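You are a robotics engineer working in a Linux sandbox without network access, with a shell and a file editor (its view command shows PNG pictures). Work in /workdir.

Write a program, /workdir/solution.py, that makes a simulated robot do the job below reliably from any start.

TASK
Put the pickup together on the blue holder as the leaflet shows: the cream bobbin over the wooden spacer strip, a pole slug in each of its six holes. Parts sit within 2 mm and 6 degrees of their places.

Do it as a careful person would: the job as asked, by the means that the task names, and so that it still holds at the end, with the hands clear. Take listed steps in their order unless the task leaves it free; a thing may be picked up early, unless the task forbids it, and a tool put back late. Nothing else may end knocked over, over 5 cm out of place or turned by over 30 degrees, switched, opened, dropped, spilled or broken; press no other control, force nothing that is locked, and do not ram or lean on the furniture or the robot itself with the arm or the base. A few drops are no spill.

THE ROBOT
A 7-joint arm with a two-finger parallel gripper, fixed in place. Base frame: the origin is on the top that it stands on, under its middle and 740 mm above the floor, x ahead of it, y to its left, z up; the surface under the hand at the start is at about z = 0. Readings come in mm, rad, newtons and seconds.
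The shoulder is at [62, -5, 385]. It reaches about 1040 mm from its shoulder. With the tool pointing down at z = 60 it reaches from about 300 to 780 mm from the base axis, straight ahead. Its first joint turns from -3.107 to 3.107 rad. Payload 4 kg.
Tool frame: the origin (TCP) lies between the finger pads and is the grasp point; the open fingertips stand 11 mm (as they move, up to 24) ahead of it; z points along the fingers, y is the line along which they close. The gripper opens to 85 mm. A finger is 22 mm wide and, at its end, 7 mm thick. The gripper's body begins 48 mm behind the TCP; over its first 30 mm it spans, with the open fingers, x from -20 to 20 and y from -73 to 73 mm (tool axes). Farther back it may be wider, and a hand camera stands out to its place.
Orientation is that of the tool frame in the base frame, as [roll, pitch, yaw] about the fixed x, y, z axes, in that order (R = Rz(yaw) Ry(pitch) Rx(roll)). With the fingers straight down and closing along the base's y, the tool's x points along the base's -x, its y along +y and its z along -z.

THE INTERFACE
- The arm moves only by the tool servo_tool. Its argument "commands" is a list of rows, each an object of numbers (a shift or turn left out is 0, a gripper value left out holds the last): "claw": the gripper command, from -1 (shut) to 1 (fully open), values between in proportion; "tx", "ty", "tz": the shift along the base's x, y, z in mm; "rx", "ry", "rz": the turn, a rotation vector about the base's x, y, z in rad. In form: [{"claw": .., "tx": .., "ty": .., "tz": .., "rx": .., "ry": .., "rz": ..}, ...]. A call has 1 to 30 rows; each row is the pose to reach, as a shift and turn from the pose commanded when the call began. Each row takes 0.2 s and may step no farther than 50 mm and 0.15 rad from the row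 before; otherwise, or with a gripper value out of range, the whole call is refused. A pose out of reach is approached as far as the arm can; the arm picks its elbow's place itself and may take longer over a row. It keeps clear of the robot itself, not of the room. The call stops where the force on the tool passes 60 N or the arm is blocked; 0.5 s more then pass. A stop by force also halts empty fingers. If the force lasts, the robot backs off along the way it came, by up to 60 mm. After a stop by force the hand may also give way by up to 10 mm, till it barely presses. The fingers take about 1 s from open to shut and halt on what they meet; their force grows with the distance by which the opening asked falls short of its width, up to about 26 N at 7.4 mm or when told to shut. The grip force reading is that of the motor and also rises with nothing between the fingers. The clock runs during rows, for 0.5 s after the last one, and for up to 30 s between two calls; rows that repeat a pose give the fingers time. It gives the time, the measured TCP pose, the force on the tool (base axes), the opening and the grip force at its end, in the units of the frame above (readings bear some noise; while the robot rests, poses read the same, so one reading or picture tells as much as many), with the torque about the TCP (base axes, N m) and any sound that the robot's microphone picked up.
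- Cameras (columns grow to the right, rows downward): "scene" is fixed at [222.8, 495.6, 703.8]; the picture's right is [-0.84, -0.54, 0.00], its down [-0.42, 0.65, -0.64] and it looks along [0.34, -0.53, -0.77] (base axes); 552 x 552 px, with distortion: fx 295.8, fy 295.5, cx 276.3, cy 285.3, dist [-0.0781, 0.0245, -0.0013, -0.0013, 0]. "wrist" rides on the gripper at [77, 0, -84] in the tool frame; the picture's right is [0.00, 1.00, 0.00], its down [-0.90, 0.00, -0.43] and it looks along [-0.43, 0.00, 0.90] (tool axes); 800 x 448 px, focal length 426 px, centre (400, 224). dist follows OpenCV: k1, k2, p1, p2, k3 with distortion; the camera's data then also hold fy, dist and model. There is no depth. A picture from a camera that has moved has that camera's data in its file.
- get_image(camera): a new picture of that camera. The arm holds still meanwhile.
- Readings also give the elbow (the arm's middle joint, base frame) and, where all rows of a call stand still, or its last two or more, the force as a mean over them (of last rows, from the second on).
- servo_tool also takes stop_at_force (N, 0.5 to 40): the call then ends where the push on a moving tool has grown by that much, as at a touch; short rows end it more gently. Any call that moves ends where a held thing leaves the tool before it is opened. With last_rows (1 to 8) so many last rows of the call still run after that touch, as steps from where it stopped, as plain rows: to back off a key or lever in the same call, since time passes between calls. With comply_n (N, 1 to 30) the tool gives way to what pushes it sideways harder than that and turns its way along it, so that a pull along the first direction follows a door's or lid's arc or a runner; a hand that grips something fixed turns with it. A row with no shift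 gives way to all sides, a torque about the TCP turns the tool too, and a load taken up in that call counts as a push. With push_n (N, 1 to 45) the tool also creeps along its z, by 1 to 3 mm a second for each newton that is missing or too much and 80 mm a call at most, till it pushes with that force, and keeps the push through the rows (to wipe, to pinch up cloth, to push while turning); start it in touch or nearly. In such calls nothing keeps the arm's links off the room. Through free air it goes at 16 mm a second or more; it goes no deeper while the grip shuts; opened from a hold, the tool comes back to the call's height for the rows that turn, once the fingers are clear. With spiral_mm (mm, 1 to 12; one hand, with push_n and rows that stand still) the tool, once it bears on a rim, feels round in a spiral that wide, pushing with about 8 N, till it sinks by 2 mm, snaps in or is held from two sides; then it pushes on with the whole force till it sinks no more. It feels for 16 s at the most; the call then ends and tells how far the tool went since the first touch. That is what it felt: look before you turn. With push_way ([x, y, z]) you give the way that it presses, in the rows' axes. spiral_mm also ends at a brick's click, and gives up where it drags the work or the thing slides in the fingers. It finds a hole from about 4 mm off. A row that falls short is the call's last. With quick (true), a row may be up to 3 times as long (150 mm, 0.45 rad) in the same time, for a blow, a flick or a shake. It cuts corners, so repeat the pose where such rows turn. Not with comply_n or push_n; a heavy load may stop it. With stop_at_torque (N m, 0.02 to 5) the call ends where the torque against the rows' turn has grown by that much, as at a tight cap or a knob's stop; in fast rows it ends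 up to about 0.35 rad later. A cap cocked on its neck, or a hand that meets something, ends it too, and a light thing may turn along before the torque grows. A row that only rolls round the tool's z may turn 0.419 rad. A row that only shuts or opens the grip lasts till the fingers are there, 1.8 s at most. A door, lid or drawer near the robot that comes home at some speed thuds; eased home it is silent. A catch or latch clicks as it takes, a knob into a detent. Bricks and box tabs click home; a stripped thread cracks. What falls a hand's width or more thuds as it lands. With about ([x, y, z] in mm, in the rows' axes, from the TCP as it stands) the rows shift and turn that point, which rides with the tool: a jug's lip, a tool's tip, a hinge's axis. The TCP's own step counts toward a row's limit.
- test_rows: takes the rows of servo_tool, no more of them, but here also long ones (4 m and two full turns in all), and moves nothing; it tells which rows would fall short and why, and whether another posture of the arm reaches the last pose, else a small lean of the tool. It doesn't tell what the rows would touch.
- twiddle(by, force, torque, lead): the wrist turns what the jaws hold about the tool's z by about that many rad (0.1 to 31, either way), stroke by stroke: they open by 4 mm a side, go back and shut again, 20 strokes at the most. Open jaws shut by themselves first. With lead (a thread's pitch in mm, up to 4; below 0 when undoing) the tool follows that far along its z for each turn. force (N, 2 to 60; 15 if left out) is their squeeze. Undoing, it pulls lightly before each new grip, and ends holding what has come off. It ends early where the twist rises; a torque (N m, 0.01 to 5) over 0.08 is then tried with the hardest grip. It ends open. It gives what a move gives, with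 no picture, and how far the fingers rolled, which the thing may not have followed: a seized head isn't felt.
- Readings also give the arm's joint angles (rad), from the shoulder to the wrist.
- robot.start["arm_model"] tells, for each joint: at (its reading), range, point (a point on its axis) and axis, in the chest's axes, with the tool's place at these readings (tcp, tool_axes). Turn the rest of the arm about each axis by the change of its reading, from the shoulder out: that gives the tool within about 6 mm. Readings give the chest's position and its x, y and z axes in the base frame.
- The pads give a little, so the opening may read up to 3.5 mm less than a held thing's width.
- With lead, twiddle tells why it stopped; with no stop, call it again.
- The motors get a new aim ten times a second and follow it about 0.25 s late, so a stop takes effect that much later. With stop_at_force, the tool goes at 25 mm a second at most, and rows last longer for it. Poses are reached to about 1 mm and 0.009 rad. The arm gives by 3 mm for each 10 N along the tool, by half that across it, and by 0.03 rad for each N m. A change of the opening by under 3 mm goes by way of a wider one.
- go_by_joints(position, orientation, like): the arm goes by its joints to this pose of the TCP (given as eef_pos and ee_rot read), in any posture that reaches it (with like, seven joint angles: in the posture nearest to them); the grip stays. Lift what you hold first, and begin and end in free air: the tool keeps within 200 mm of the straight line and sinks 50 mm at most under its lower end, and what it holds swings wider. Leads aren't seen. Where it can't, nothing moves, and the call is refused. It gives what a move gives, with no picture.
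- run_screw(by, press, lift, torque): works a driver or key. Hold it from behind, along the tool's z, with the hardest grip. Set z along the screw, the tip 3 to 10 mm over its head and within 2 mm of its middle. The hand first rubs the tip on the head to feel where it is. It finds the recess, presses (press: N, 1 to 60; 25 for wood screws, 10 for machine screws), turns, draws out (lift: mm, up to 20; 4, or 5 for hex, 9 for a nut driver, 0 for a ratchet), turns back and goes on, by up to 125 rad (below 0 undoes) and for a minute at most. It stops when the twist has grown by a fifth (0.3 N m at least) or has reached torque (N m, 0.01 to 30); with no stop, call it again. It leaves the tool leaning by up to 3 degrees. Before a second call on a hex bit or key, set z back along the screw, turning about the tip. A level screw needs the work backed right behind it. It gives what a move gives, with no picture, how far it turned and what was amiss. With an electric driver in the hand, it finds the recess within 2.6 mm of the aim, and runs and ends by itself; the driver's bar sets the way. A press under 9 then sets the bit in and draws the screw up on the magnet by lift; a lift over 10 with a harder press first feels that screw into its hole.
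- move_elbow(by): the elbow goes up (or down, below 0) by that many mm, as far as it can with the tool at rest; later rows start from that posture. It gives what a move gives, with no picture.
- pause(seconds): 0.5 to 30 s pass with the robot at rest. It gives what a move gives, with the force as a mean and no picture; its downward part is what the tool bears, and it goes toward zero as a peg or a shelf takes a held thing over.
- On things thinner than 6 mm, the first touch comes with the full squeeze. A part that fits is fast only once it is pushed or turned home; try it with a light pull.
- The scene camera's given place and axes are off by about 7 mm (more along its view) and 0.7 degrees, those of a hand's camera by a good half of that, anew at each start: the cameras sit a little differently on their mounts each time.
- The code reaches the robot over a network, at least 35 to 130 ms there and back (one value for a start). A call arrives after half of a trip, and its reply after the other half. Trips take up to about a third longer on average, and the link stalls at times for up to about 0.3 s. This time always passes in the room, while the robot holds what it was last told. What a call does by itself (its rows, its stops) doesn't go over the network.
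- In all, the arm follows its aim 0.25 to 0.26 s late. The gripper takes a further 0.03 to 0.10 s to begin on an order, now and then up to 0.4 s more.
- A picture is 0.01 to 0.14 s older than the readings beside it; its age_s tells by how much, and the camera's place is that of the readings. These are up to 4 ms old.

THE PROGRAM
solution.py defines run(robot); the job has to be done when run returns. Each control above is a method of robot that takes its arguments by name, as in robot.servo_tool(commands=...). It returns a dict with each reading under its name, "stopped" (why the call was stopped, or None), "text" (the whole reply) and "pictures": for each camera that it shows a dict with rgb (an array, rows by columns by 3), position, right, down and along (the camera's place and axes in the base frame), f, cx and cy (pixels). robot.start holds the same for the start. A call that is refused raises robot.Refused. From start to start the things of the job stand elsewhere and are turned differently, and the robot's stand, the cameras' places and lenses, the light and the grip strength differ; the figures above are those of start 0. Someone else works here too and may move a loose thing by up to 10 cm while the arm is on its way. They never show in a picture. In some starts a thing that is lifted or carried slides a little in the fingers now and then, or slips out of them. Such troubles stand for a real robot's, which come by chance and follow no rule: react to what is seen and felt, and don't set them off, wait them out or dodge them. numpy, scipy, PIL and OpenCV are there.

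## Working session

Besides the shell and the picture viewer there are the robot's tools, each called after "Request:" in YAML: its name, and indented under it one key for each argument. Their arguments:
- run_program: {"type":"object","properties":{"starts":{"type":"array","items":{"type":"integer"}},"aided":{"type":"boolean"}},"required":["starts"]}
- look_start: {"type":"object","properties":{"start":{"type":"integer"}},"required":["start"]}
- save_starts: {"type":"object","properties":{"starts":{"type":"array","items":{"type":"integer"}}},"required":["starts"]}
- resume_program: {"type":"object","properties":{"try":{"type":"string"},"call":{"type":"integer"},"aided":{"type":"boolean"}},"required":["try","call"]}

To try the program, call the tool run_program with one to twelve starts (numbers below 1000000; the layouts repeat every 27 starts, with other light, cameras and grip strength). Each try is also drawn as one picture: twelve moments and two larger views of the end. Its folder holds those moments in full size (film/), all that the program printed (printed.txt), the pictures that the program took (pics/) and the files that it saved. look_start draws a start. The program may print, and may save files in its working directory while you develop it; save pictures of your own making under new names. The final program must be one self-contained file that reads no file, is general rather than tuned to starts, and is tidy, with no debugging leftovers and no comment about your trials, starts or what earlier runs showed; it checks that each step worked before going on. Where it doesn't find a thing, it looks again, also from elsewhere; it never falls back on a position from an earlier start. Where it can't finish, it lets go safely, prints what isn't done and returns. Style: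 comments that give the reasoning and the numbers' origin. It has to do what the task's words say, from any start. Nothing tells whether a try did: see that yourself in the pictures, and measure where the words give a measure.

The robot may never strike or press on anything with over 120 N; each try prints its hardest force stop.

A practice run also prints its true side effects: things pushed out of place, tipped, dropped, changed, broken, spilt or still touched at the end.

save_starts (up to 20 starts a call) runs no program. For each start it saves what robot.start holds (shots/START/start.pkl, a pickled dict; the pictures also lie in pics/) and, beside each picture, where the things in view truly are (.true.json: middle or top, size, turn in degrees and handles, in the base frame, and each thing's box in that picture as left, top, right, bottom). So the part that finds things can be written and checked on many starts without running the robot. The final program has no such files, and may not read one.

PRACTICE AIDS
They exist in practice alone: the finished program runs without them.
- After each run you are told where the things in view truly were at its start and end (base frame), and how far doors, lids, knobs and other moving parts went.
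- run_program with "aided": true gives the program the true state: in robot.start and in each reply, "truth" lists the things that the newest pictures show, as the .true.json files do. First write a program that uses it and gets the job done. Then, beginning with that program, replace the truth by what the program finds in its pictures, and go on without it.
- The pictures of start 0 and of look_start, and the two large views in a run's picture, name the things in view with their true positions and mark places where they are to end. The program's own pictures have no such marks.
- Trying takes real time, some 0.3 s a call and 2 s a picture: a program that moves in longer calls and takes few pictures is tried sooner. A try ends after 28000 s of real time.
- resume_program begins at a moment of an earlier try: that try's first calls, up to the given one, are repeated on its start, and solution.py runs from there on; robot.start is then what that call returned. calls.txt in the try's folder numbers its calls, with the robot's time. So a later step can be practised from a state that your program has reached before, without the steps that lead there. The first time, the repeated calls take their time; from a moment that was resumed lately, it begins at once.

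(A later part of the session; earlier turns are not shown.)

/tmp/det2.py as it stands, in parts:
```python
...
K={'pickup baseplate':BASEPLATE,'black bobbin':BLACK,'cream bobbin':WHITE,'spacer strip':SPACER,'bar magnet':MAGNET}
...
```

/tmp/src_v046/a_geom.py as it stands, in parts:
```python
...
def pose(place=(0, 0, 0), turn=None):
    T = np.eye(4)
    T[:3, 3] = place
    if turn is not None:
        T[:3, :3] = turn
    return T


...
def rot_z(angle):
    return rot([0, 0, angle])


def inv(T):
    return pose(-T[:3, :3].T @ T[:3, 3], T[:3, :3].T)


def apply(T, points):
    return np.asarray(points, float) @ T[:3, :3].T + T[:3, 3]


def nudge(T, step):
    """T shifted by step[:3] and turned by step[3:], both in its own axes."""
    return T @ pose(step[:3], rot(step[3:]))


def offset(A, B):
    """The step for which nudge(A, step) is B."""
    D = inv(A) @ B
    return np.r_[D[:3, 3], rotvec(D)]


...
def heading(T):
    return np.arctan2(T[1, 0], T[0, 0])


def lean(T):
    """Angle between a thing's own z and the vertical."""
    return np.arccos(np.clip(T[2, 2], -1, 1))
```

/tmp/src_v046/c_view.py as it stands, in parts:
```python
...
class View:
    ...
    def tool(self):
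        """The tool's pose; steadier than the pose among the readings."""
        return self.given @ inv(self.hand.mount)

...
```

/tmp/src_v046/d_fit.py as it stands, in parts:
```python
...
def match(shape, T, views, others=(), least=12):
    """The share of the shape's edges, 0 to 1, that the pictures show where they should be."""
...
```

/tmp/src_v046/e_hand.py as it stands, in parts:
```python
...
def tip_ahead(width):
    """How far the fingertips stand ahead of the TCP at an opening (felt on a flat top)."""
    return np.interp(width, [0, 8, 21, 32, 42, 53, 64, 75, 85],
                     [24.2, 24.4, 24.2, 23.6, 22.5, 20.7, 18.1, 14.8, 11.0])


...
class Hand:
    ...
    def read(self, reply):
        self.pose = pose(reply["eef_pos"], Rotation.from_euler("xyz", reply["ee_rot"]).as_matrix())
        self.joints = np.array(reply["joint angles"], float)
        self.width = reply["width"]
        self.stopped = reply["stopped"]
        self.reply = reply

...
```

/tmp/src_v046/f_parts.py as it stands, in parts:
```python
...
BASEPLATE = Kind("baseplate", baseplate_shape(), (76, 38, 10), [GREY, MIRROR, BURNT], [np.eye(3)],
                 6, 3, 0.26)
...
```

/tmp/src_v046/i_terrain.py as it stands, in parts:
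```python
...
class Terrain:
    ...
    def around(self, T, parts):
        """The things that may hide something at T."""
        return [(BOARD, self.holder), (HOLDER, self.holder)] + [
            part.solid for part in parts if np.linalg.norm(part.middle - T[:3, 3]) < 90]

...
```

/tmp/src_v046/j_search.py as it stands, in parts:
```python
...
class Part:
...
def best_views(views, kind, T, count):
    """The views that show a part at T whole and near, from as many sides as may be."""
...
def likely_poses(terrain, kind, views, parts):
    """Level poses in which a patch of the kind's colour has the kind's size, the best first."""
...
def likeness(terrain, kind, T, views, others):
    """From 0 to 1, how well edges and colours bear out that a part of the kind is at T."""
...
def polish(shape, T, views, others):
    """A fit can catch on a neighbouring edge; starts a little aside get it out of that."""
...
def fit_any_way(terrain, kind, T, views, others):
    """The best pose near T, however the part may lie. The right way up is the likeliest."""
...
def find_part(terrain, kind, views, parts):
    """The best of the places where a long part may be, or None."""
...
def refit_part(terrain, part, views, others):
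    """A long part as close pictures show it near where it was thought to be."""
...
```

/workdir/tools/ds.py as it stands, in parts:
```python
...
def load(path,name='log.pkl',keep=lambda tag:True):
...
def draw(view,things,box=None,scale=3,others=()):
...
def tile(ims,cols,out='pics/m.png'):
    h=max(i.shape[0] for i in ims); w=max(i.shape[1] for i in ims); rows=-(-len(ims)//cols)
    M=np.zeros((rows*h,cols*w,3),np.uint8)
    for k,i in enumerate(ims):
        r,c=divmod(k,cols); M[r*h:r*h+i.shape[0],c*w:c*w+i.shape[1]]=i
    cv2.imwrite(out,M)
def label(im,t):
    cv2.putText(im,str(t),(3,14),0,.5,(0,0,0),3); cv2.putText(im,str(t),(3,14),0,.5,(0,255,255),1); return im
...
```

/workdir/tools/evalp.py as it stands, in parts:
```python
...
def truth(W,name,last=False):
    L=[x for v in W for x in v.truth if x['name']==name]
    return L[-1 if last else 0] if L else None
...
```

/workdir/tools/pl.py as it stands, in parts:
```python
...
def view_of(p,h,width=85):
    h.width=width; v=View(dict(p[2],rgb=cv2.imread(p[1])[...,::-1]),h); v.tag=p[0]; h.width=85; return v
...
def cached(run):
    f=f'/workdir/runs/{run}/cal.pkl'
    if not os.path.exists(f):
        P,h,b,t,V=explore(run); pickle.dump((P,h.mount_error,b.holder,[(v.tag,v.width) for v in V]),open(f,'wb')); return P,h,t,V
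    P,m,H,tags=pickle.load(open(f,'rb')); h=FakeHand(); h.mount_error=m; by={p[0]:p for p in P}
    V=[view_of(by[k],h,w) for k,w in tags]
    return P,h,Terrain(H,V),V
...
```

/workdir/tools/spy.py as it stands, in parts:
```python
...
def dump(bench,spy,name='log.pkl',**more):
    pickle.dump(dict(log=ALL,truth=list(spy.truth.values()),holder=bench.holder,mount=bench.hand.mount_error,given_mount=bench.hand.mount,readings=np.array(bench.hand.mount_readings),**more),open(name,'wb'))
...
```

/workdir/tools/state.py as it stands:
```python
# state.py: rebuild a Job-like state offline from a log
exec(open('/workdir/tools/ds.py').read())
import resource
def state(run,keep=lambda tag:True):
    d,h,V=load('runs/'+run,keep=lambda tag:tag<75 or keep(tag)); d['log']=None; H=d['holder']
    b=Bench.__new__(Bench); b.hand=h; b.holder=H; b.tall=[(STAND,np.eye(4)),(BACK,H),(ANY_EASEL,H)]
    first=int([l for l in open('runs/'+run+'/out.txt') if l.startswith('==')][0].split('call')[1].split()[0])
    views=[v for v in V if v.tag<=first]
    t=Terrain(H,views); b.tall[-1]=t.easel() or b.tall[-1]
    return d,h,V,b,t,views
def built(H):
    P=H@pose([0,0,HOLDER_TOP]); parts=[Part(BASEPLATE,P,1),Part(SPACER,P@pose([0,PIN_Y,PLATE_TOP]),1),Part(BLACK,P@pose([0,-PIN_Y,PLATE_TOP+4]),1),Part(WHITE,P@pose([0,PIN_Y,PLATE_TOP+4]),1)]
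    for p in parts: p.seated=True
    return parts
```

View /workdir/pics/m.png

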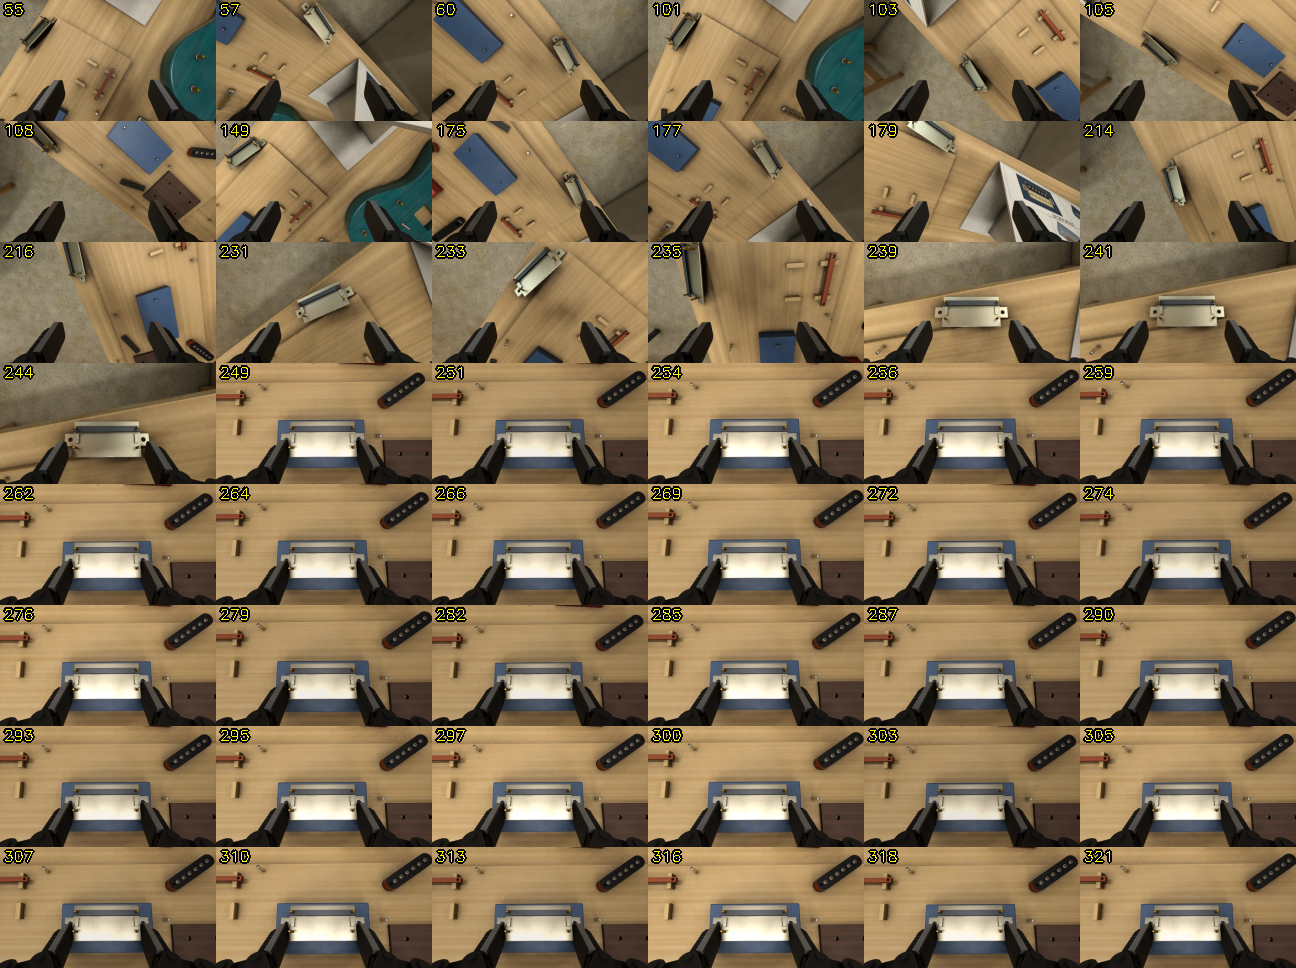

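```bash
cd /workdir && cat > /tmp/a.py <<'E'
exec(open('/workdir/tools/pl.py').read())
P,h,t,V=cached('046_start1034'); K=BASEPLATE
c=np.array([630,507,13.]); by={p[0]:p for p in P}
others=t.around(pose(c),[])
near=[view_of(by[k],h) for k in (231,233,235)]
T0=fit_any_way(t,K,pose(c-[0,0,12],rot_z(np.radians(170))),near,others)
print(match(K.shape,T0,near,others),apply(T0,[0,0,10.5]),np.degrees(lean(T0)),np.degrees(heading(T0)),likeness(t,K,T0,near,others))
pickle.dump(T0,open('/tmp/T1034.pkl','wb'))
for k in (244,249,251,254,256,259,262,264,266,269,272,274,276):
    v=view_of(by[k],h,70); print(k,apply(inv(t.holder),apply(v.tool,[0,0,tip_ahead(70)])), apply(inv(T0),apply(v.tool,[0,0,tip_ahead(70)])) if k==244 else '', v.tool[:3,2])
for lo,hi in ((0,62),(64,112),(113,182),(183,229)):
    W=V if lo==0 else [view_of(p,h) for p in P if lo<=p[0]<=hi]
    print('views',lo,hi)
    for T in likely_poses(t,K,W,[]):
        d=np.linalg.norm((apply(T,K.middle)-c)[:2])
        nv=best_views(W,K,T,5); o=t.around(T,[]); F=fit_any_way(t,K,T,nv,o)
        if d<40:
            print('  near',apply(T,K.middle),np.degrees(heading(T)).round(),[v.tag for v in nv],offset(T0,F),round(likeness(t,K,F,nv,others),2),round(likeness(t,K,T0,nv,others),2))
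        else: print('  far',apply(T,K.middle),round(likeness(t,K,F,nv,o),2))
E
timeout 570 python3 /tmp/a.py; cat src/g_bench.py | sed -n 85,142p; grep -n "def survey" -A45 src/h_holder.py
```

```text
0.6436487934816728 [630.2  506.8   12.42] 33.850131883265384 169.36688201478114 0.6436487934816728
244 [-158.74 -104.16    6.76] [-0.01  8.21  8.56] [ 0.02  0.13 -0.99]
249 [ 2.05 -2.38 40.71]  [ 0.   -0.55 -0.84]
251 [-0.43 -2.1  36.99]  [ 0.01 -0.55 -0.84]
254 [ 0.73 -2.74 35.88]  [ 0.01 -0.55 -0.84]
256 [ 0.74 -2.6  34.49]  [ 0.01 -0.55 -0.84]
259 [ 0.48 -2.32 31.87]  [ 0.01 -0.55 -0.84]
262 [-0.01 -0.91 36.91]  [ 0.   -0.56 -0.83]
264 [ 0.71 -2.76 36.22]  [ 0.01 -0.55 -0.83]
266 [ 0.71 -2.88 35.02]  [ 0.01 -0.55 -0.83]
269 [ 0.86 -2.85 31.62]  [ 0.   -0.55 -0.83]
272 [-0.55 -2.14 37.63]  [ 0.   -0.55 -0.83]
274 [ 1.17 -2.34 36.52]  [ 0.   -0.55 -0.83]
276 [ 0.94 -1.97 36.02]  [ 0.   -0.55 -0.83]
views 0 62
  near [626.01 502.87   5.  ] -10.0 [57, 55, 17, 60, 4] [ 2.74  3.32 -1.77  0.01 -0.23 -3.12] 0.24 0.38
  far [772.02 352.89   5.  ] 0.04
  far [260.01 498.83   5.  ] 0.1
  far [792.03 332.89   5.  ] 0.1
  far [774.02 396.89   5.  ] 0.08
  near [654.01 498.87   5.  ] -10.0 [57, 55, 4, 17, 60] [-25.55  -3.84   5.19  -0.03  -1.6   -2.68] 0.05 0.38
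  far [420.01 462.85  13.62] 0.02
  near [598.01 504.87   5.  ] -180.0 [60, 55, 4, 17, 57] [32.17  4.66  1.66 -0.57 -0.08  0.21] 0.04 0.38
views 64 112
  near [624.01 500.87   5.  ] -10.0 [105, 101, 103, 108, 99] [ 3.18  9.54  2.41  0.02 -0.42  3.09] 0.24 0.44
  far [794.03 332.89   5.  ] 0.13
  far [774.02 352.89   5.  ] 0.12
  far [260.01 498.83   5.  ] 0.09
  near [652.01 496.87   5.  ] -10.0 [103, 105, 101, 108, 64] [-24.29  11.66   5.06   0.24   0.08  -0.12] 0.13 0.44
  far [420.01 462.85  13.62] 0.05
  far [358.03 320.84  13.62] 0.06
  far [778.02 380.89   5.  ] 0.1
views 113 182
  near [628.01 502.87   5.  ] -10.0 [177, 149, 179, 175, 143] [-0.28 -0.4  -0.1   0.02 -0.    0.  ] 0.55 0.44
  far [262.01 498.83   5.  ] 0.15
  far [776.02 348.89   5.  ] 0.06
  near [656.01 498.87   5.  ] -10.0 [179, 149, 177, 175, 145] [-24.89  -0.46  13.99  -0.03   2.24   2.2 ] 0.09 0.44
  far [796.03 328.89   5.  ] 0.1
  near [600.01 504.87   5.  ] -180.0 [177, 149, 175, 143, 179] [29.5   0.27 -1.89 -0.75  0.06  0.17] 0.06 0.44
  far [356.03 322.84  13.62] 0.05
  far [420.01 464.85  13.62] 0.03
views 183 229
  near [624.01 500.87   5.  ] -10.0 [214, 186, 216, 184] [-0.1   1.92  1.88  0.13 -0.01  0.01] 0.45 0.44
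  far [776.02 356.89   5.  ] 0.12
  far [260.01 498.83   5.  ] 0.08
  far [776.02 392.89   5.  ] 0.08
  near [652.01 496.87   5.  ] -10.0 [214, 186, 216, 184] [-23.4    8.79   4.26   0.22   0.05  -0.06] 0.14 0.44
  far [416.01 460.85  13.62] 0.04
  far [794.03 334.89   5.  ] 0.13
  far [358.03 322.84  13.62] 0.07
                return
            if hand.stopped:
                raise Setback(hand.stopped)
            if abs(hand.joints[6]) > 3 and limit > 3:
                limit = 3
            elif attempt < 2:
                self.untwist()
        raise Setback("the arm can't get there")

    def untwist(self):
        """The wrist swings wide as it flips back, so that this is done high over the holder."""
        place = self.hand.pose[:3, 3] if self.holder is None else self.holder[:3, 3]
        T = pose([*place[:2], HIGH + 50], tool_turn(yaw_and_tilt(self.hand.pose)[0]))
        poses = self.route(T, CRUISE, 0)
        if poses is not None and (not poses or self.hand.follow(poses)):
            self.hand.untwist()

    def look_at(self, point, far, sight, yaw=None, pixel=None, floor=CRUISE):
        """Takes a picture of a point, as nearly as may be along the wanted line of sight.

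        yaw and pixel: the tool's yaw and the point's place in the picture, where they matter.
        """
        hand = self.hand
        firm = yaw is not None
        axes = rot_z(yaw if firm else yaw_and_tilt(hand.pose)[0]) @ Views.axes
        rays = unit(np.c_[Views.pixels, np.full(len(Views.pixels), 426)])
        sights = np.einsum("aij,bj->abi", axes, rays @ CAMERA[:3, :3].T)
        aside = np.linalg.norm(Views.pixels - (pixel or (0, -40)), axis=1)
        cost = (3 * np.arccos(np.clip(sights @ unit(sight), -1, 1))
                + (np.abs(Views.turns) * (0.6 if firm else 0.25)
                   + 1.2 * np.linalg.norm(Views.tilts, axis=1))[:, None]
                + aside / (60 if pixel else 700))
        farther = np.array([0, 25, 60, 110])
        cost = cost[..., None] + farther / 90
        tried = 0
        for index in np.argsort(cost, axis=None)[:4000]:
            a, b, c = np.unravel_index(index, cost.shape)
            T = pose(point - sights[a, b] * (far + farther[c]) - axes[a] @ CAMERA[:3, 3], axes[a])
            if (abs(spin_of(T)) < 2.7 and self.lowest(T) > floor - 8 and reachable(T)
                    and self.room(T) > 15):
                try:
                    self.travel(T, min(floor, self.lowest(T)))
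                    return hand.look()
                except Setback:
                    tried += 1
                    if tried == 3:
                        break
        return None

    def yaw_for(self, point, spin):
        """The tool's yaw over a point, for an angle of the last joint."""
        return spin + np.arctan2(point[1], point[0] - SHOULDER[0]) - np.pi


def slanted(direction, angle):
    """A line of sight that leans from straight down toward a compass direction."""
    return np.array([np.sin(angle) * np.cos(direction), np.sin(angle) * np.sin(direction),
                     -np.cos(angle)])
126:def survey(bench, wide=False, aside=0):
127-    """Pictures of the board and a hand's width round it, each place from several sides.
128-
129-    aside (0, 1 or 2) gives other standpoints, and with them other glare and other shadows.
130-    """
131-    side, views = np.sign(bench.hand.joints[6]), []
132-    lanes = ((145, 1.7, 1), (35, 0, -1), (-75, -1.7, 1))
133-    xs = (-205, -110, -15, 80, 175, 270)
134-    if wide:
135-        lanes = ((240, 1.7, 1), (135, 0.6, -1), (30, -0.6, 1), (-75, -1.7, -1))
136-        xs = (-250, -160, -65, 30, 125, 220, 320)
137-    for y, spin, sense in lanes:
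138-        for x in xs[::sense]:
139-            point = apply(bench.holder, [x + 30 * aside, y, 0])
140-            yaw = bench.yaw_for(point, side * (spin + (0, 0.6, -0.6)[aside]))
141-            views.append(bench.look_at(point, 245 - 20 * aside, slanted(yaw, 0.15), yaw, (0, -40)))
142-    return [view for view in views if view]
143-
144-
145-def look_round(bench, place, radius):
146-    """Pictures of a place and of what is within a radius of it and a little more."""
147-    start = yaw_and_tilt(bench.hand.pose)[0]
148-    views = [bench.look_at(place + rot_z(start + k * np.pi / 3) @ [radius, 0, 0], 240,
149-                           slanted(start, 0.15)) for k in range(6)]
150-    return [view for view in views if view]
```

```bash
cd /workdir && cat > /tmp/a.py <<'E'
exec(open('/workdir/tools/pl.py').read())
P,h,t,V=cached('046_start1034'); K=BASEPLATE
c=np.array([630,507,13.]); by={p[0]:p for p in P}
others=t.around(pose(c),[]); T0=pickle.load(open('/tmp/T1034.pkl','rb'))
near=[view_of(by[k],h) for k in (231,233,235)]
print([p[0] for p in P if p[0]<240])
for lo,hi in ((183,229),(186,229),(189,229)):
    W=[view_of(p,h) for p in P if lo<=p[0]<=hi]
    f=find_part(t,K,W,[])
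    if not f: print('none'); continue
    r=refit_part(t,f,near,others)
    print(len(W),f.score,offset(T0,f.pose),r.score,offset(T0,r.pose),match(K.shape,r.pose,near,others))
F=polish(K.shape,T0@pose(turn=rot_z(np.pi)),near,others); print('flipped',offset(T0,F),match(K.shape,F,near,others))
ims=[]
for k in (244,249,259):
    ims.append(label(draw(view_of(by[k],h,70),[],((400,290),(420,240)),1),k))
for k in [p[0] for p in P if 335<p[0]<400][:9]:
    ims.append(label(cv2.resize(cv2.imread(by[k][1]),(420,240),interpolation=cv2.INTER_AREA),k))
tile(ims,3)
E
timeout 570 python3 /tmp/a.py; cat src/d_fit.py; sed -n 60,132p src/c_view.py
```

```text
[2, 4, 7, 9, 12, 14, 17, 22, 24, 29, 32, 34, 36, 38, 41, 43, 46, 48, 50, 52, 55, 57, 60, 62, 64, 66, 69, 72, 78, 80, 83, 85, 87, 90, 92, 94, 96, 99, 101, 103, 105, 108, 110, 112, 114, 117, 119, 121, 123, 125, 127, 130, 132, 134, 136, 139, 141, 143, 145, 149, 151, 153, 155, 157, 159, 161, 164, 166, 168, 170, 175, 177, 179, 182, 184, 186, 188, 190, 193, 195, 197, 199, 201, 203, 205, 207, 210, 212, 214, 216, 218, 220, 222, 228, 231, 233, 235, 239]
20 0.44795916760847115 [-0.1   1.92  1.88  0.13 -0.01  0.01] 0.6383236697805835 [-0.04  0.43  0.47  0.03  0.   -0.  ] 0.6383236697805835
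19 0.43934142659663755 [-0.09  1.97  1.91  0.13 -0.01  0.01] 0.6386248246332604 [-0.04  0.43  0.47  0.03  0.   -0.  ] 0.6386248246332604
17 0.43869070796186893 [-0.34  7.55  3.12  0.22  0.   -0.  ] 0.3407929878417914 [-0.4   4.94  1.46  0.01  0.23  3.13] 0.3407929878417914
flipped [-0.1  -0.06  0.4   0.01  0.03  3.14] 0.393461772661125


def fit(shape, T, views, reaches=(6, 4, 3, 2, 1.5, 1.5), others=(), prior=None, spread=None):
    """Moves the pose T till the shape's edges lie on those of the pictures.

    reaches: how far (pixels) edges are looked for, round by round. prior and spread: a pose
    that is expected, and how far (mm and rad, own axes) the thing may be from it.
    """
    prior = T if prior is None else prior
    # Misses of neighbouring edge points go together, so that each counts as 1 pixel of error.
    pull = np.diag(1 / np.square(np.r_[10, 10, 10, 0.5, 0.5, 0.5] if spread is None else spread))
    for reach in reaches:
        normal, right = pull.copy(), pull @ offset(T, prior)
        for view in views:
            miss, weights, clear, by_thing, _ = edge_terms(view, shape, T, reach, others)
            weights = weights * clear / (1 + (miss / (0.35 * reach)) ** 2)
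            normal += by_thing.T @ (by_thing * weights[:, None])
            right += by_thing.T @ (weights * miss)
        T = nudge(T, np.linalg.solve(normal, right))
    return T


def match(shape, T, views, others=(), least=12):
    """The share of the shape's edges, 0 to 1, that the pictures show where they should be."""
    found = total = 0.0
    for view in views:
        _, _, pixels, normals, weights = edges_in_view(view, shape, T, others)
        miss, clear = find_edges(view, pixels, normals, 1.5)
        found += (weights * clear * np.exp(-(miss / 1.0) ** 2)).sum()
        total += weights.sum()
    return found / max(total, least)


def calibrate(hand, shape, T, views, reaches, spread):
    """Fits the camera's mount error together with the pose of a thing that stands still.

    The pictures have to come from several sides, since only a turn of the hand tells the two
    apart. The mount is off by about 4 mm and 0.007 rad. The thing alone leaves up to 1 mm of error
    to the side, just where it matters: at the fingers. A picture of the shut fingers removes it.
    """
    prior = T
    pull = np.diag(1 / np.square(np.r_[spread, 4, 4, 4, 0.007, 0.007, 0.007]))
    for reach in reaches:
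        normal = pull.copy()
        right = pull @ np.r_[offset(T, prior), offset(hand.mount_error, np.eye(4))]
        for view in views:
            seen = (SHUT_FINGERS, view.tool) if view.width < 1 else (shape, T)
            miss, weights, clear, by_thing, by_mount = edge_terms(view, *seen, reach)
            weights = weights * clear / (1 + (miss / (0.35 * reach)) ** 2)
            both = np.c_[by_thing, by_mount]
            if view.width < 1:
                both *= [0, 0, 0, 0, 0, 0, 1, 0, 0, 0, 1, 1]
            normal += both.T @ (both * weights[:, None])
            right += both.T @ (weights * miss)
        step = np.linalg.solve(normal, right)
        T, hand.mount_error = nudge(T, step[:6]), nudge(hand.mount_error, step[6:])
    return T
        shown = self.inside(pixels) & (depth > 30)
        shown[shown] = sample(self.unhidden, pixels[shown]) > 0.5
        return pixels, shown

    def rays(self, pixels):
        local = np.c_[(np.atleast_2d(pixels) - self.centre) / self.f,
                      np.ones(len(np.atleast_2d(pixels)))]
        return unit(local @ self.camera[:3, :3].T)


def sample(image, pixels):
    """Bilinear values of an image at pixels of any array shape."""
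    flat = pixels.reshape(-1, 2).astype(np.float32)
    count = len(flat)
    flat = np.vstack([flat, np.zeros((-count % 1024, 2), np.float32)]).reshape(-1, 1024, 2)
    if not count:
        return np.zeros(pixels.shape[:-1] + image.shape[2:], image.dtype)
    values = cv2.remap(image, flat, None, cv2.INTER_LINEAR, borderMode=cv2.BORDER_REPLICATE)
    return values.reshape(-1, *image.shape[2:])[:count].reshape(pixels.shape[:-1] + image.shape[2:])


def edges_in_view(view, shape, T, others=(), reach=1.5):
    """The shape's visible edge points: own and camera coordinates, pixels, normals, weights."""
    camera = view.camera
    to_camera = inv(camera) @ T
    points, tangents, weights = shape.outline(inv(to_camera)[:3, 3],
                                              (reach + 3) * abs(to_camera[2, 3]) / view.f)
    local = apply(to_camera, points)
    depth = np.maximum(local[:, 2:], 1.0)
    pixels = view.centre + view.f * local[:, :2] / depth
    along = tangents @ to_camera[:3, :3].T
    along = along[:, :2] - local[:, :2] / depth * along[:, 2:]
    # An edge that points at the camera is only a dot.
    keep = view.inside(pixels, 3) & (local[:, 2] > 30) & (np.linalg.norm(along, axis=1) > 0.2)
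    for other, place in (*others, (view.fingers, view.tool)):
        keep[keep] = ~other.hides(apply(inv(place) @ T, points[keep]),
                                  apply(inv(place), camera[:3, 3]))
    normals = unit(along) @ [[0, 1], [-1, 0]]
    return points[keep], local[keep], pixels[keep], normals[keep], weights[keep]


def find_edges(view, pixels, normals, reach):
    """Looks along each normal for the colour step that is strong and near.

    Gives its distance in pixels and a weight from 0 (none) to 1 (a clear step).
    """
    steps = np.arange(-np.ceil(reach) - 1.5, np.ceil(reach) + 1.51, 0.5)
    line = pixels[:, None] + steps[:, None] * normals[:, None]
    aside = 0.8 * (normals @ [[0, 1], [-1, 0]])[:, None]
    colours = sum(sample(view.image, line + k * aside) for k in (-1, 0, 1)) / 3
    slope = np.linalg.norm(colours[:, 2:] - colours[:, :-2], axis=2)
    left, middle, right = slope[:, :-2], slope[:, 1:-1], slope[:, 2:]
    # Steps count in proportion to the light there; wood grain stays under about 0.04 a pixel.
    contrast = middle / (colours[:, 2:-2].mean(2) + 0.2)
    clear = contrast ** 2 / (contrast ** 2 + 0.1 ** 2)
    merit = np.sqrt(clear * np.minimum(contrast, 0.5)) * np.exp(-(steps[2:-2] / reach) ** 2)
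    merit[(middle < left) | (middle <= right)] = 0
    row, best = np.arange(len(pixels)), merit.argmax(1)
    left, middle, right = left[row, best], middle[row, best], right[row, best]
    fine = 0.25 * (right - left) / np.maximum(2 * middle - left - right, 1e-6)
    found = merit[row, best] > 0
    return np.where(found, steps[2:-2][best] + fine, 0), clear[row, best] * found


def edge_terms(view, shape, T, reach, others=()):
    """Misses (pixels), weights and their derivatives by a nudge of the thing and of the mount."""
    points, local, pixels, normals, weights = edges_in_view(view, shape, T, others, reach)
    miss, clear = find_edges(view, pixels, normals, reach)
    by_local = np.c_[normals, -(normals * local[:, :2]).sum(1) / local[:, 2]]
    by_local *= view.f / local[:, 2:]
    by_own = by_local @ (inv(view.camera) @ T)[:3, :3]
    return (miss, weights, clear, np.c_[by_own, np.cross(points, by_own)],
            -np.c_[by_local, np.cross(local, by_local)])
```

View /workdir/pics/m.png

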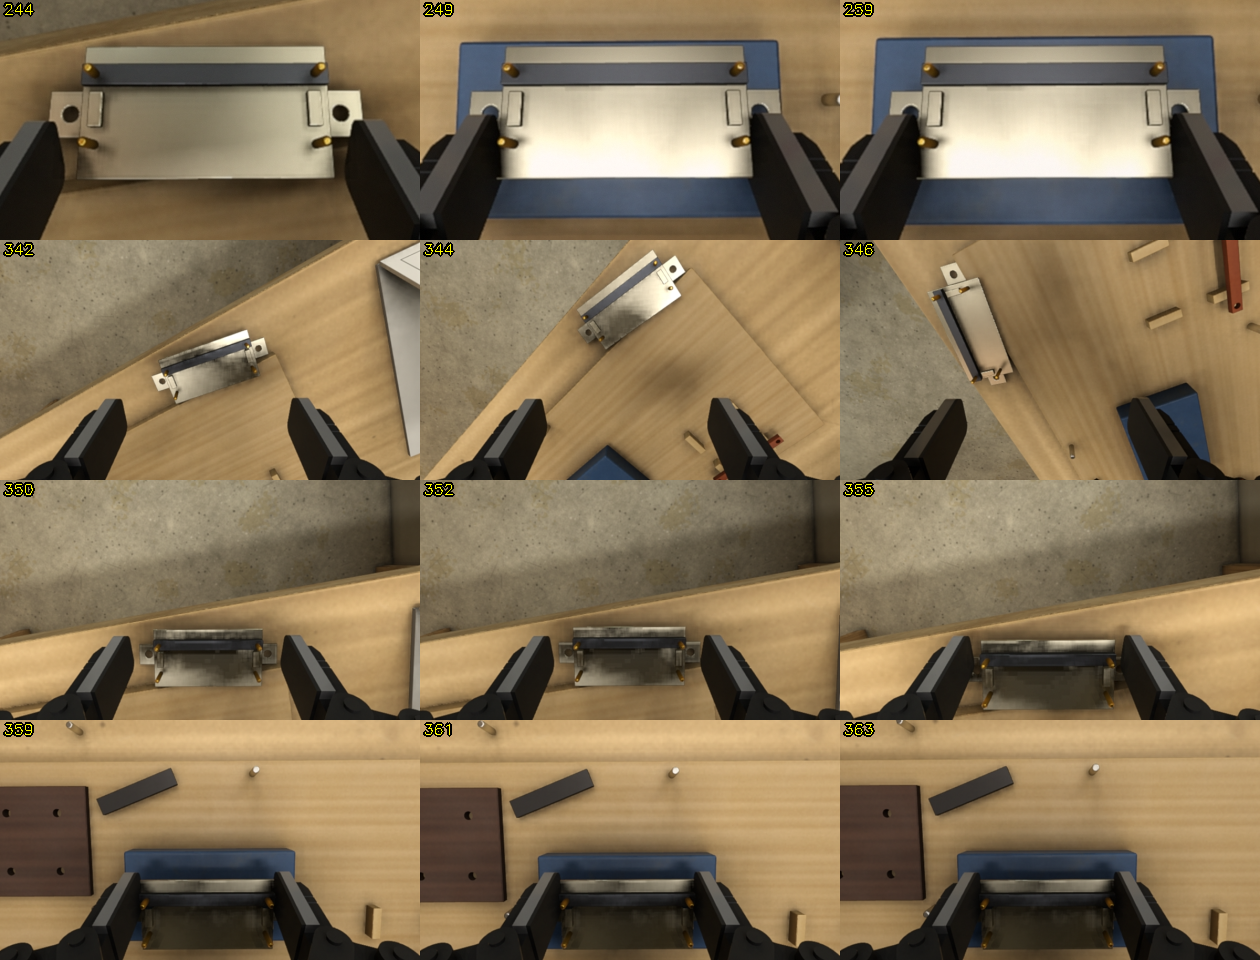

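```bash
cd /workdir; cat tools/evalp.py | head -50; cat tools/spy.py tools/dev_run.py; cat tools/final.sh tools/mk.sh; ls runs | wc -l; ls runs/*/cal.pkl | wc -l; df -h /workdir | tail -1
```

```text
# evalp.py runs... : long parts on logged surveys; prints true score/error, best false score, close refit
exec(open('/workdir/tools/state.py').read())
import re
cv2.setNumThreads(1)
K=[('pickup baseplate',BASEPLATE,11),('black bobbin',BLACK,6.5),('cream bobbin',WHITE,6),('spacer strip',SPACER,2),('bar magnet',MAGNET,2)]
def err(p,tr,z):
    e=np.linalg.norm(apply(p.pose,[0,0,z])-tr['centre']); a=np.degrees(lean(p.pose))
    return e,min(abs(a-tr['tilt']),abs(180-a-tr['tilt']))
def truth(W,name,last=False):
    L=[x for v in W for x in v.truth if x['name']==name]
    return L[-1 if last else 0] if L else None
for run in sys.argv[1:]:
    txt=open(f'runs/{run}/out.txt').read()
    marks=[(m[0],int(m[1])) for m in re.findall(r'== (.*?) call (\d+)',txt)]
    d,h,V,b,t,views=state(run,lambda tag:any(n<tag<n+14 for k,n in marks if 'slug' not in k))
    parts=[]; t0=time.time(); found={}
    for name,kind,z in K:
        p=find_part(t,kind,views,parts); found[name]=p
        if p: parts.append(p)
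    for name,kind,z in K:
        p=found[name]; tr=truth(views,name); line=f'{run} {kind.name:13s} tilt {tr["tilt"] if tr else -1:3d} '
        if p is None or tr is None: print(line,'NONE' if p is None else 'notruth',flush=True); continue
        e,a=err(p,tr,z); line+=f'{"ok " if e<6 else "BAD"} {p.score:.2f} e {e:.1f} a {a:.0f}'
        if e<6:
            f=find_part(t,kind,views,parts); line+=f' | false {f.score if f else 0:.2f}'
            if f: line+=str(apply(inv(t.holder),f.middle).round().astype(int).tolist()).replace(' ','')
            c=([n for k,n in marks if k==kind.name]+[10**6])[0]; W=[v for v in V if v.tag>c][:3]; tr2=truth(W,name)
            if tr2 and np.linalg.norm(np.subtract(tr2['centre'],tr['centre']))<2 and all(np.linalg.norm(v.eye-p.middle)<240 for v in W):
                q=refit_part(t,p,W,t.around(p.pose,[o for o in parts if o is not p and o.kind is BLACK and kind is MAGNET or o is not p and o.kind is WHITE]))
                e,a=err(q,tr2,z); line+=f' | close {q.score:.2f} e {e:.1f} a {a:.0f}'
        print(line,flush=True)
    print(run,'time',round(time.time()-t0),flush=True)

import pickle, time, traceback
np.set_printoptions(precision=2,suppress=True,linewidth=200)
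class Spy:
    def __init__(s,robot): s.r=robot; s.truth={}; s.last={}; s.start=robot.start; s.Refused=robot.Refused; s.note(robot.start); s.calls=0
    def note(s,g):
        for t in g.get('truth',[]) or []:
            s.truth[(t['name'],tuple(t['centre']))]=t; s.last[t['name']]=t
        if 'truth' in g: s.now=g['truth']
        return g
    def __getattr__(s,k):
        f=getattr(s.r,k)
        def call(**a):
            s.calls+=1
            g=s.note(f(**a))
            if g.get('stopped') and 'stop_at_force' not in a: print('  STOP',s.calls,k,g['stopped'][:90],np.round(g['eef_pos']))
            if 'elbow' in g and g['elbow'][2]<330: print('  LOW ELBOW',s.calls,k,np.round(g['elbow']))
            return g
        return call
ALL=[]
_look=Hand.look
def _logged(self):
    v=_look(self); ALL.append(dict(jpg=cv2.imencode(".jpg",v.rgb,[cv2.IMWRITE_JPEG_QUALITY,98,cv2.IMWRITE_JPEG_SAMPLING_FACTOR,cv2.IMWRITE_JPEG_SAMPLING_FACTOR_444])[1],given=v.given,f=v.f,centre=v.centre,width=v.width,tag=self.robot.calls,truth=[t for t in getattr(self.robot,'now',[]) if any(k in t['name'] for k in ('slug','bobbin','magnet','spacer','baseplate'))])); return v
Hand.look=_logged
def dump(bench,spy,name='log.pkl',**more):
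    pickle.dump(dict(log=ALL,truth=list(spy.truth.values()),holder=bench.holder,mount=bench.hand.mount_error,given_mount=bench.hand.mount,readings=np.array(bench.hand.mount_readings),**more),open(name,'wb'))
def f6(o): return f'{o[:3].round(2)} {np.degrees(o[3:]).round(1)}'
NAMES={'baseplate':('pickup baseplate',11),'spacer strip':('spacer strip',2),'magnet':('bar magnet',2),'black bobbin':('black bobbin',6.5),'cream bobbin':('cream bobbin',6),'pole slug':('pole slug',7)}
def dev_true(job,part,frame=np.eye(4)):
    name,z=NAMES[part.kind.name]; c=apply(part.pose,[0,0,z])
    L=[t for t in getattr(job.hand.robot,'now',[]) if t['name']==name]
    if not L: return 'T:none'
    t=min(L,key=lambda t:np.linalg.norm(t['centre']-c))
    return f"T:{((t['centre']-c)@frame[:3,:3]).round(1)} tilt {t['tilt']}"


_run=run
def run(robot):
    robot=Spy(robot); t=time.time(); jobs=[]
    out=open('out.txt','w')
    import builtins
    def pr(*a,**k):
        builtins.print(*a,file=out,flush=True)
        if a and not str(a[0]).startswith((' ','=','[')): builtins.print(*a)
    globals()['print']=pr
    init=Job.__init__
    def keep(s,r): init(s,r); jobs.append(s)
    Job.__init__=keep
    try:
        _run(robot); print('t',round(time.time()-t),'cpu',round(time.process_time()),'calls',robot.calls)
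    except Exception: print(traceback.format_exc()[-600:])
    finally: dump(jobs[0].bench,robot)
#!/bin/bash
# final.sh -> solution.py without DEV lines
cd /workdir; cat src/*.py | grep -v '# DEV' > solution.py; python3 -m py_compile solution.py
python3 tools/undef.py solution.py
awk 'length>100{print FILENAME": "FNR": "length}' solution.py
#!/bin/bash
# mk.sh [extra file] -> solution.py
cd /workdir; cat src/*.py $@ > solution.py; python3 -m py_compile solution.py
python3 tools/undef.py solution.py
179
76
/dev/vda        252G   17G   65G  21% /
```

```bash
cd /workdir
cp -r /tmp/src_v046 /workdir/tools/src_v046 2>/dev/null; cp /tmp/final_v046.py /workdir/tools/final_v046.py
cat tools/state.py tools/ed.py tools/lib.py; python3 - <<'E'
import pickle
TR=pickle.load(open('/workdir/tools/truth.pkl','rb'))
for k in range(27):
    t=TR[k]
    L=[x for x in (t if isinstance(t,list) else t.values()) if 'baseplate' in str(x)[:200]]
    print(k,[(x.get('centre'),x.get('tilt')) for x in L] if L and isinstance(L[0],dict) else str(t)[:200])
E
```

```text
# state.py: rebuild a Job-like state offline from a log
exec(open('/workdir/tools/ds.py').read())
import resource
def state(run,keep=lambda tag:True):
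    d,h,V=load('runs/'+run,keep=lambda tag:tag<75 or keep(tag)); d['log']=None; H=d['holder']
    b=Bench.__new__(Bench); b.hand=h; b.holder=H; b.tall=[(STAND,np.eye(4)),(BACK,H),(ANY_EASEL,H)]
    first=int([l for l in open('runs/'+run+'/out.txt') if l.startswith('==')][0].split('call')[1].split()[0])
    views=[v for v in V if v.tag<=first]
    t=Terrain(H,views); b.tall[-1]=t.easel() or b.tall[-1]
    return d,h,V,b,t,views
def built(H):
    P=H@pose([0,0,HOLDER_TOP]); parts=[Part(BASEPLATE,P,1),Part(SPACER,P@pose([0,PIN_Y,PLATE_TOP]),1),Part(BLACK,P@pose([0,-PIN_Y,PLATE_TOP+4]),1),Part(WHITE,P@pose([0,PIN_Y,PLATE_TOP+4]),1)]
    for p in parts: p.seated=True
    return parts
import glob
def sub(old,new,count=1):
    hits=[f for f in glob.glob('/workdir/src/*.py')+['/workdir/tools/spy.py','/workdir/tools/dev_run.py'] if old in open(f).read()]
    assert len(hits)==1,(len(hits),old)
    s=open(hits[0]).read(); assert s.count(old)==count,(s.count(old),old)
    open(hits[0],'w').write(s.replace(old,new))
def between(a,b,new):
    hits=[f for f in glob.glob('/workdir/src/*.py') if a in open(f).read()]
    assert len(hits)==1,(len(hits),a)
    s=open(hits[0]).read(); assert s.count(a)==1,a
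    i=s.index(a); j=s.index(b,i) if b else len(s)
    open(hits[0],'w').write(s[:i]+new+s[j:])
import glob,os
def source(upto='z'):
    return ''.join(open(f).read() for f in sorted(glob.glob(os.environ.get('SRC','/workdir/src')+'/*.py')) if f.split('/')[-1][0]<=upto)
0 [([710.0, -7.0, 16.0], 6)]
1 [([636.0, 495.0, 11.0], 3)]
2 [([610.0, 440.0, 20.0], 0)]
3 [([636.0, 444.0, 20.0], 0)]
4 [([484.0, -71.0, 11.0], 3)]
5 [([503.0, 480.0, 20.0], 0)]
6 [([636.0, 464.0, 20.0], 0)]
7 [([568.0, 406.0, 20.0], 0)]
8 [([630.0, 507.0, 13.0], 34)]
9 [([742.0, -120.0, 20.0], 0)]
10 [([654.0, 455.0, 20.0], 0)]
11 [([617.0, 403.0, 20.0], 0)]
12 [([583.0, 477.0, 16.0], 6)]
13 [([609.0, 480.0, 16.0], 6)]
14 [([736.0, -186.0, 17.0], 8)]
15 [([593.0, 418.0, 20.0], 0)]
16 [([565.0, 498.0, 11.0], 3)]
17 [([618.0, -202.0, 11.0], 3)]
18 [([706.0, -32.0, 20.0], 0)]
19 [([625.0, 413.0, 20.0], 0)]
20 [([649.0, 482.0, 16.0], 6)]
21 [([748.0, -137.0, 20.0], 0)]
22 [([606.0, 453.0, 20.0], 0)]
23 [([765.0, -87.0, 16.0], 6)]
24 [([570.0, 235.0, 16.0], 0)]
25 [([628.0, 459.0, 20.0], 0)]
26 [([743.0, -120.0, 20.0], 0)]
```

```bash
cd /workdir && cat > tools/evb.py <<'E'
# evb.py run : baseplate finder on logged pictures
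exec(open('/workdir/tools/pl.py').read())
cv2.setNumThreads(1); K=BASEPLATE
CASES={'046_start1034':[('/tmp/T1034.pkl',(231,233,235),((0,62),(64,112),(113,182),(189,229)))],
 '047_start1042':[('/tmp/T1042b.pkl',(156,158,160),((97,114),(117,154))),('/tmp/T1042.pkl',(182,299,401),((178,189),(191,233),(236,292),(295,334),(336,394)))]}
for run in sys.argv[1:]:
    P,h,t,V=cached(run); by={p[0]:p for p in P}
    for f,tags,spans in CASES[run]:
        T0=pickle.load(open(f,'rb')); near=[view_of(by[k],h) for k in tags]; others=t.around(T0,[]); rng=np.random.default_rng(0)
        T0=polish(K.shape,T0,near,others)
        def err(T): o=offset(T0,T); return f'{np.linalg.norm(o[:3]):.1f}/{np.linalg.norm(o[3:]):.2f}'
        out=[]; t0=time.time()
        if not os.environ.get('NOCLOSE'):
          for k in range(10):
            S=nudge(T0@pose(turn=rot_z(np.pi*(k%2))),rng.normal(size=6)*[2,5,3,.25,.04,.04])
            r=refit_part(t,Part(K,S,.4),near,others); out.append(f'{err(r.pose)}:{r.score:.2f}')
        print(run,tags,*out,f'{(time.time()-t0)/10:.1f}s',flush=True)
        for lo,hi in spans:
            W=V if lo==0 else [view_of(p,h) for p in P if lo<=p[0]<=hi]; t0=time.time()
            p=find_part(t,K,W,[]); print('  far',lo,hi,p and f'{err(p.pose)}:{p.score:.2f}',f'true {likeness(t,K,T0,best_views(W,K,T0,5),others):.2f}',f'{time.time()-t0:.0f}s',flush=True)
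E
(timeout 560 python3 tools/evb.py 046_start1034 > /tmp/o1 2>&1 & timeout 560 python3 tools/evb.py 047_start1042 > /tmp/o2 2>&1; wait); cat /tmp/o1 /tmp/o2
```

```text
046_start1034 (231, 233, 235) 0.0/0.00:0.64 0.0/0.00:0.64 0.0/0.00:0.64 0.0/0.00:0.64 0.1/0.00:0.64 0.0/0.00:0.64 0.0/0.00:0.64 0.0/0.00:0.64 5.8/3.14:0.30 0.0/0.00:0.64 5.3s
  far 0 62 None true 0.38 18s
  far 64 112 None true 0.44 17s
  far 113 182 0.5/0.02:0.55 true 0.44 20s
  far 189 229 8.2/0.22:0.44 true 0.43 17s
047_start1042 (156, 158, 160) 0.0/0.00:0.44 0.2/0.00:0.43 4.7/0.05:0.28 0.7/0.04:0.40 0.1/0.00:0.43 4.8/3.14:0.17 0.9/0.05:0.46 0.6/0.04:0.40 4.6/3.14:0.15 1.0/0.05:0.47 6.1s
  far 97 114 None true 0.42 15s
  far 117 154 0.3/0.01:0.51 true 0.49 24s
047_start1042 (182, 299, 401) 1.5/0.03:0.30 2.9/0.06:0.29 5.8/0.53:0.10 5.6/0.37:0.15 0.9/0.02:0.29 0.8/0.03:0.28 5.9/0.30:0.15 1.9/0.04:0.30 1.7/3.14:0.22 1.0/0.01:0.31 6.8s
  far 178 189 205.0/1.68:0.38 true 0.22 15s
  far 191 233 None true 0.26 20s
  far 236 292 None true 0.22 18s
  far 295 334 None true 0.28 19s
  far 336 394 None true 0.29 15s
```

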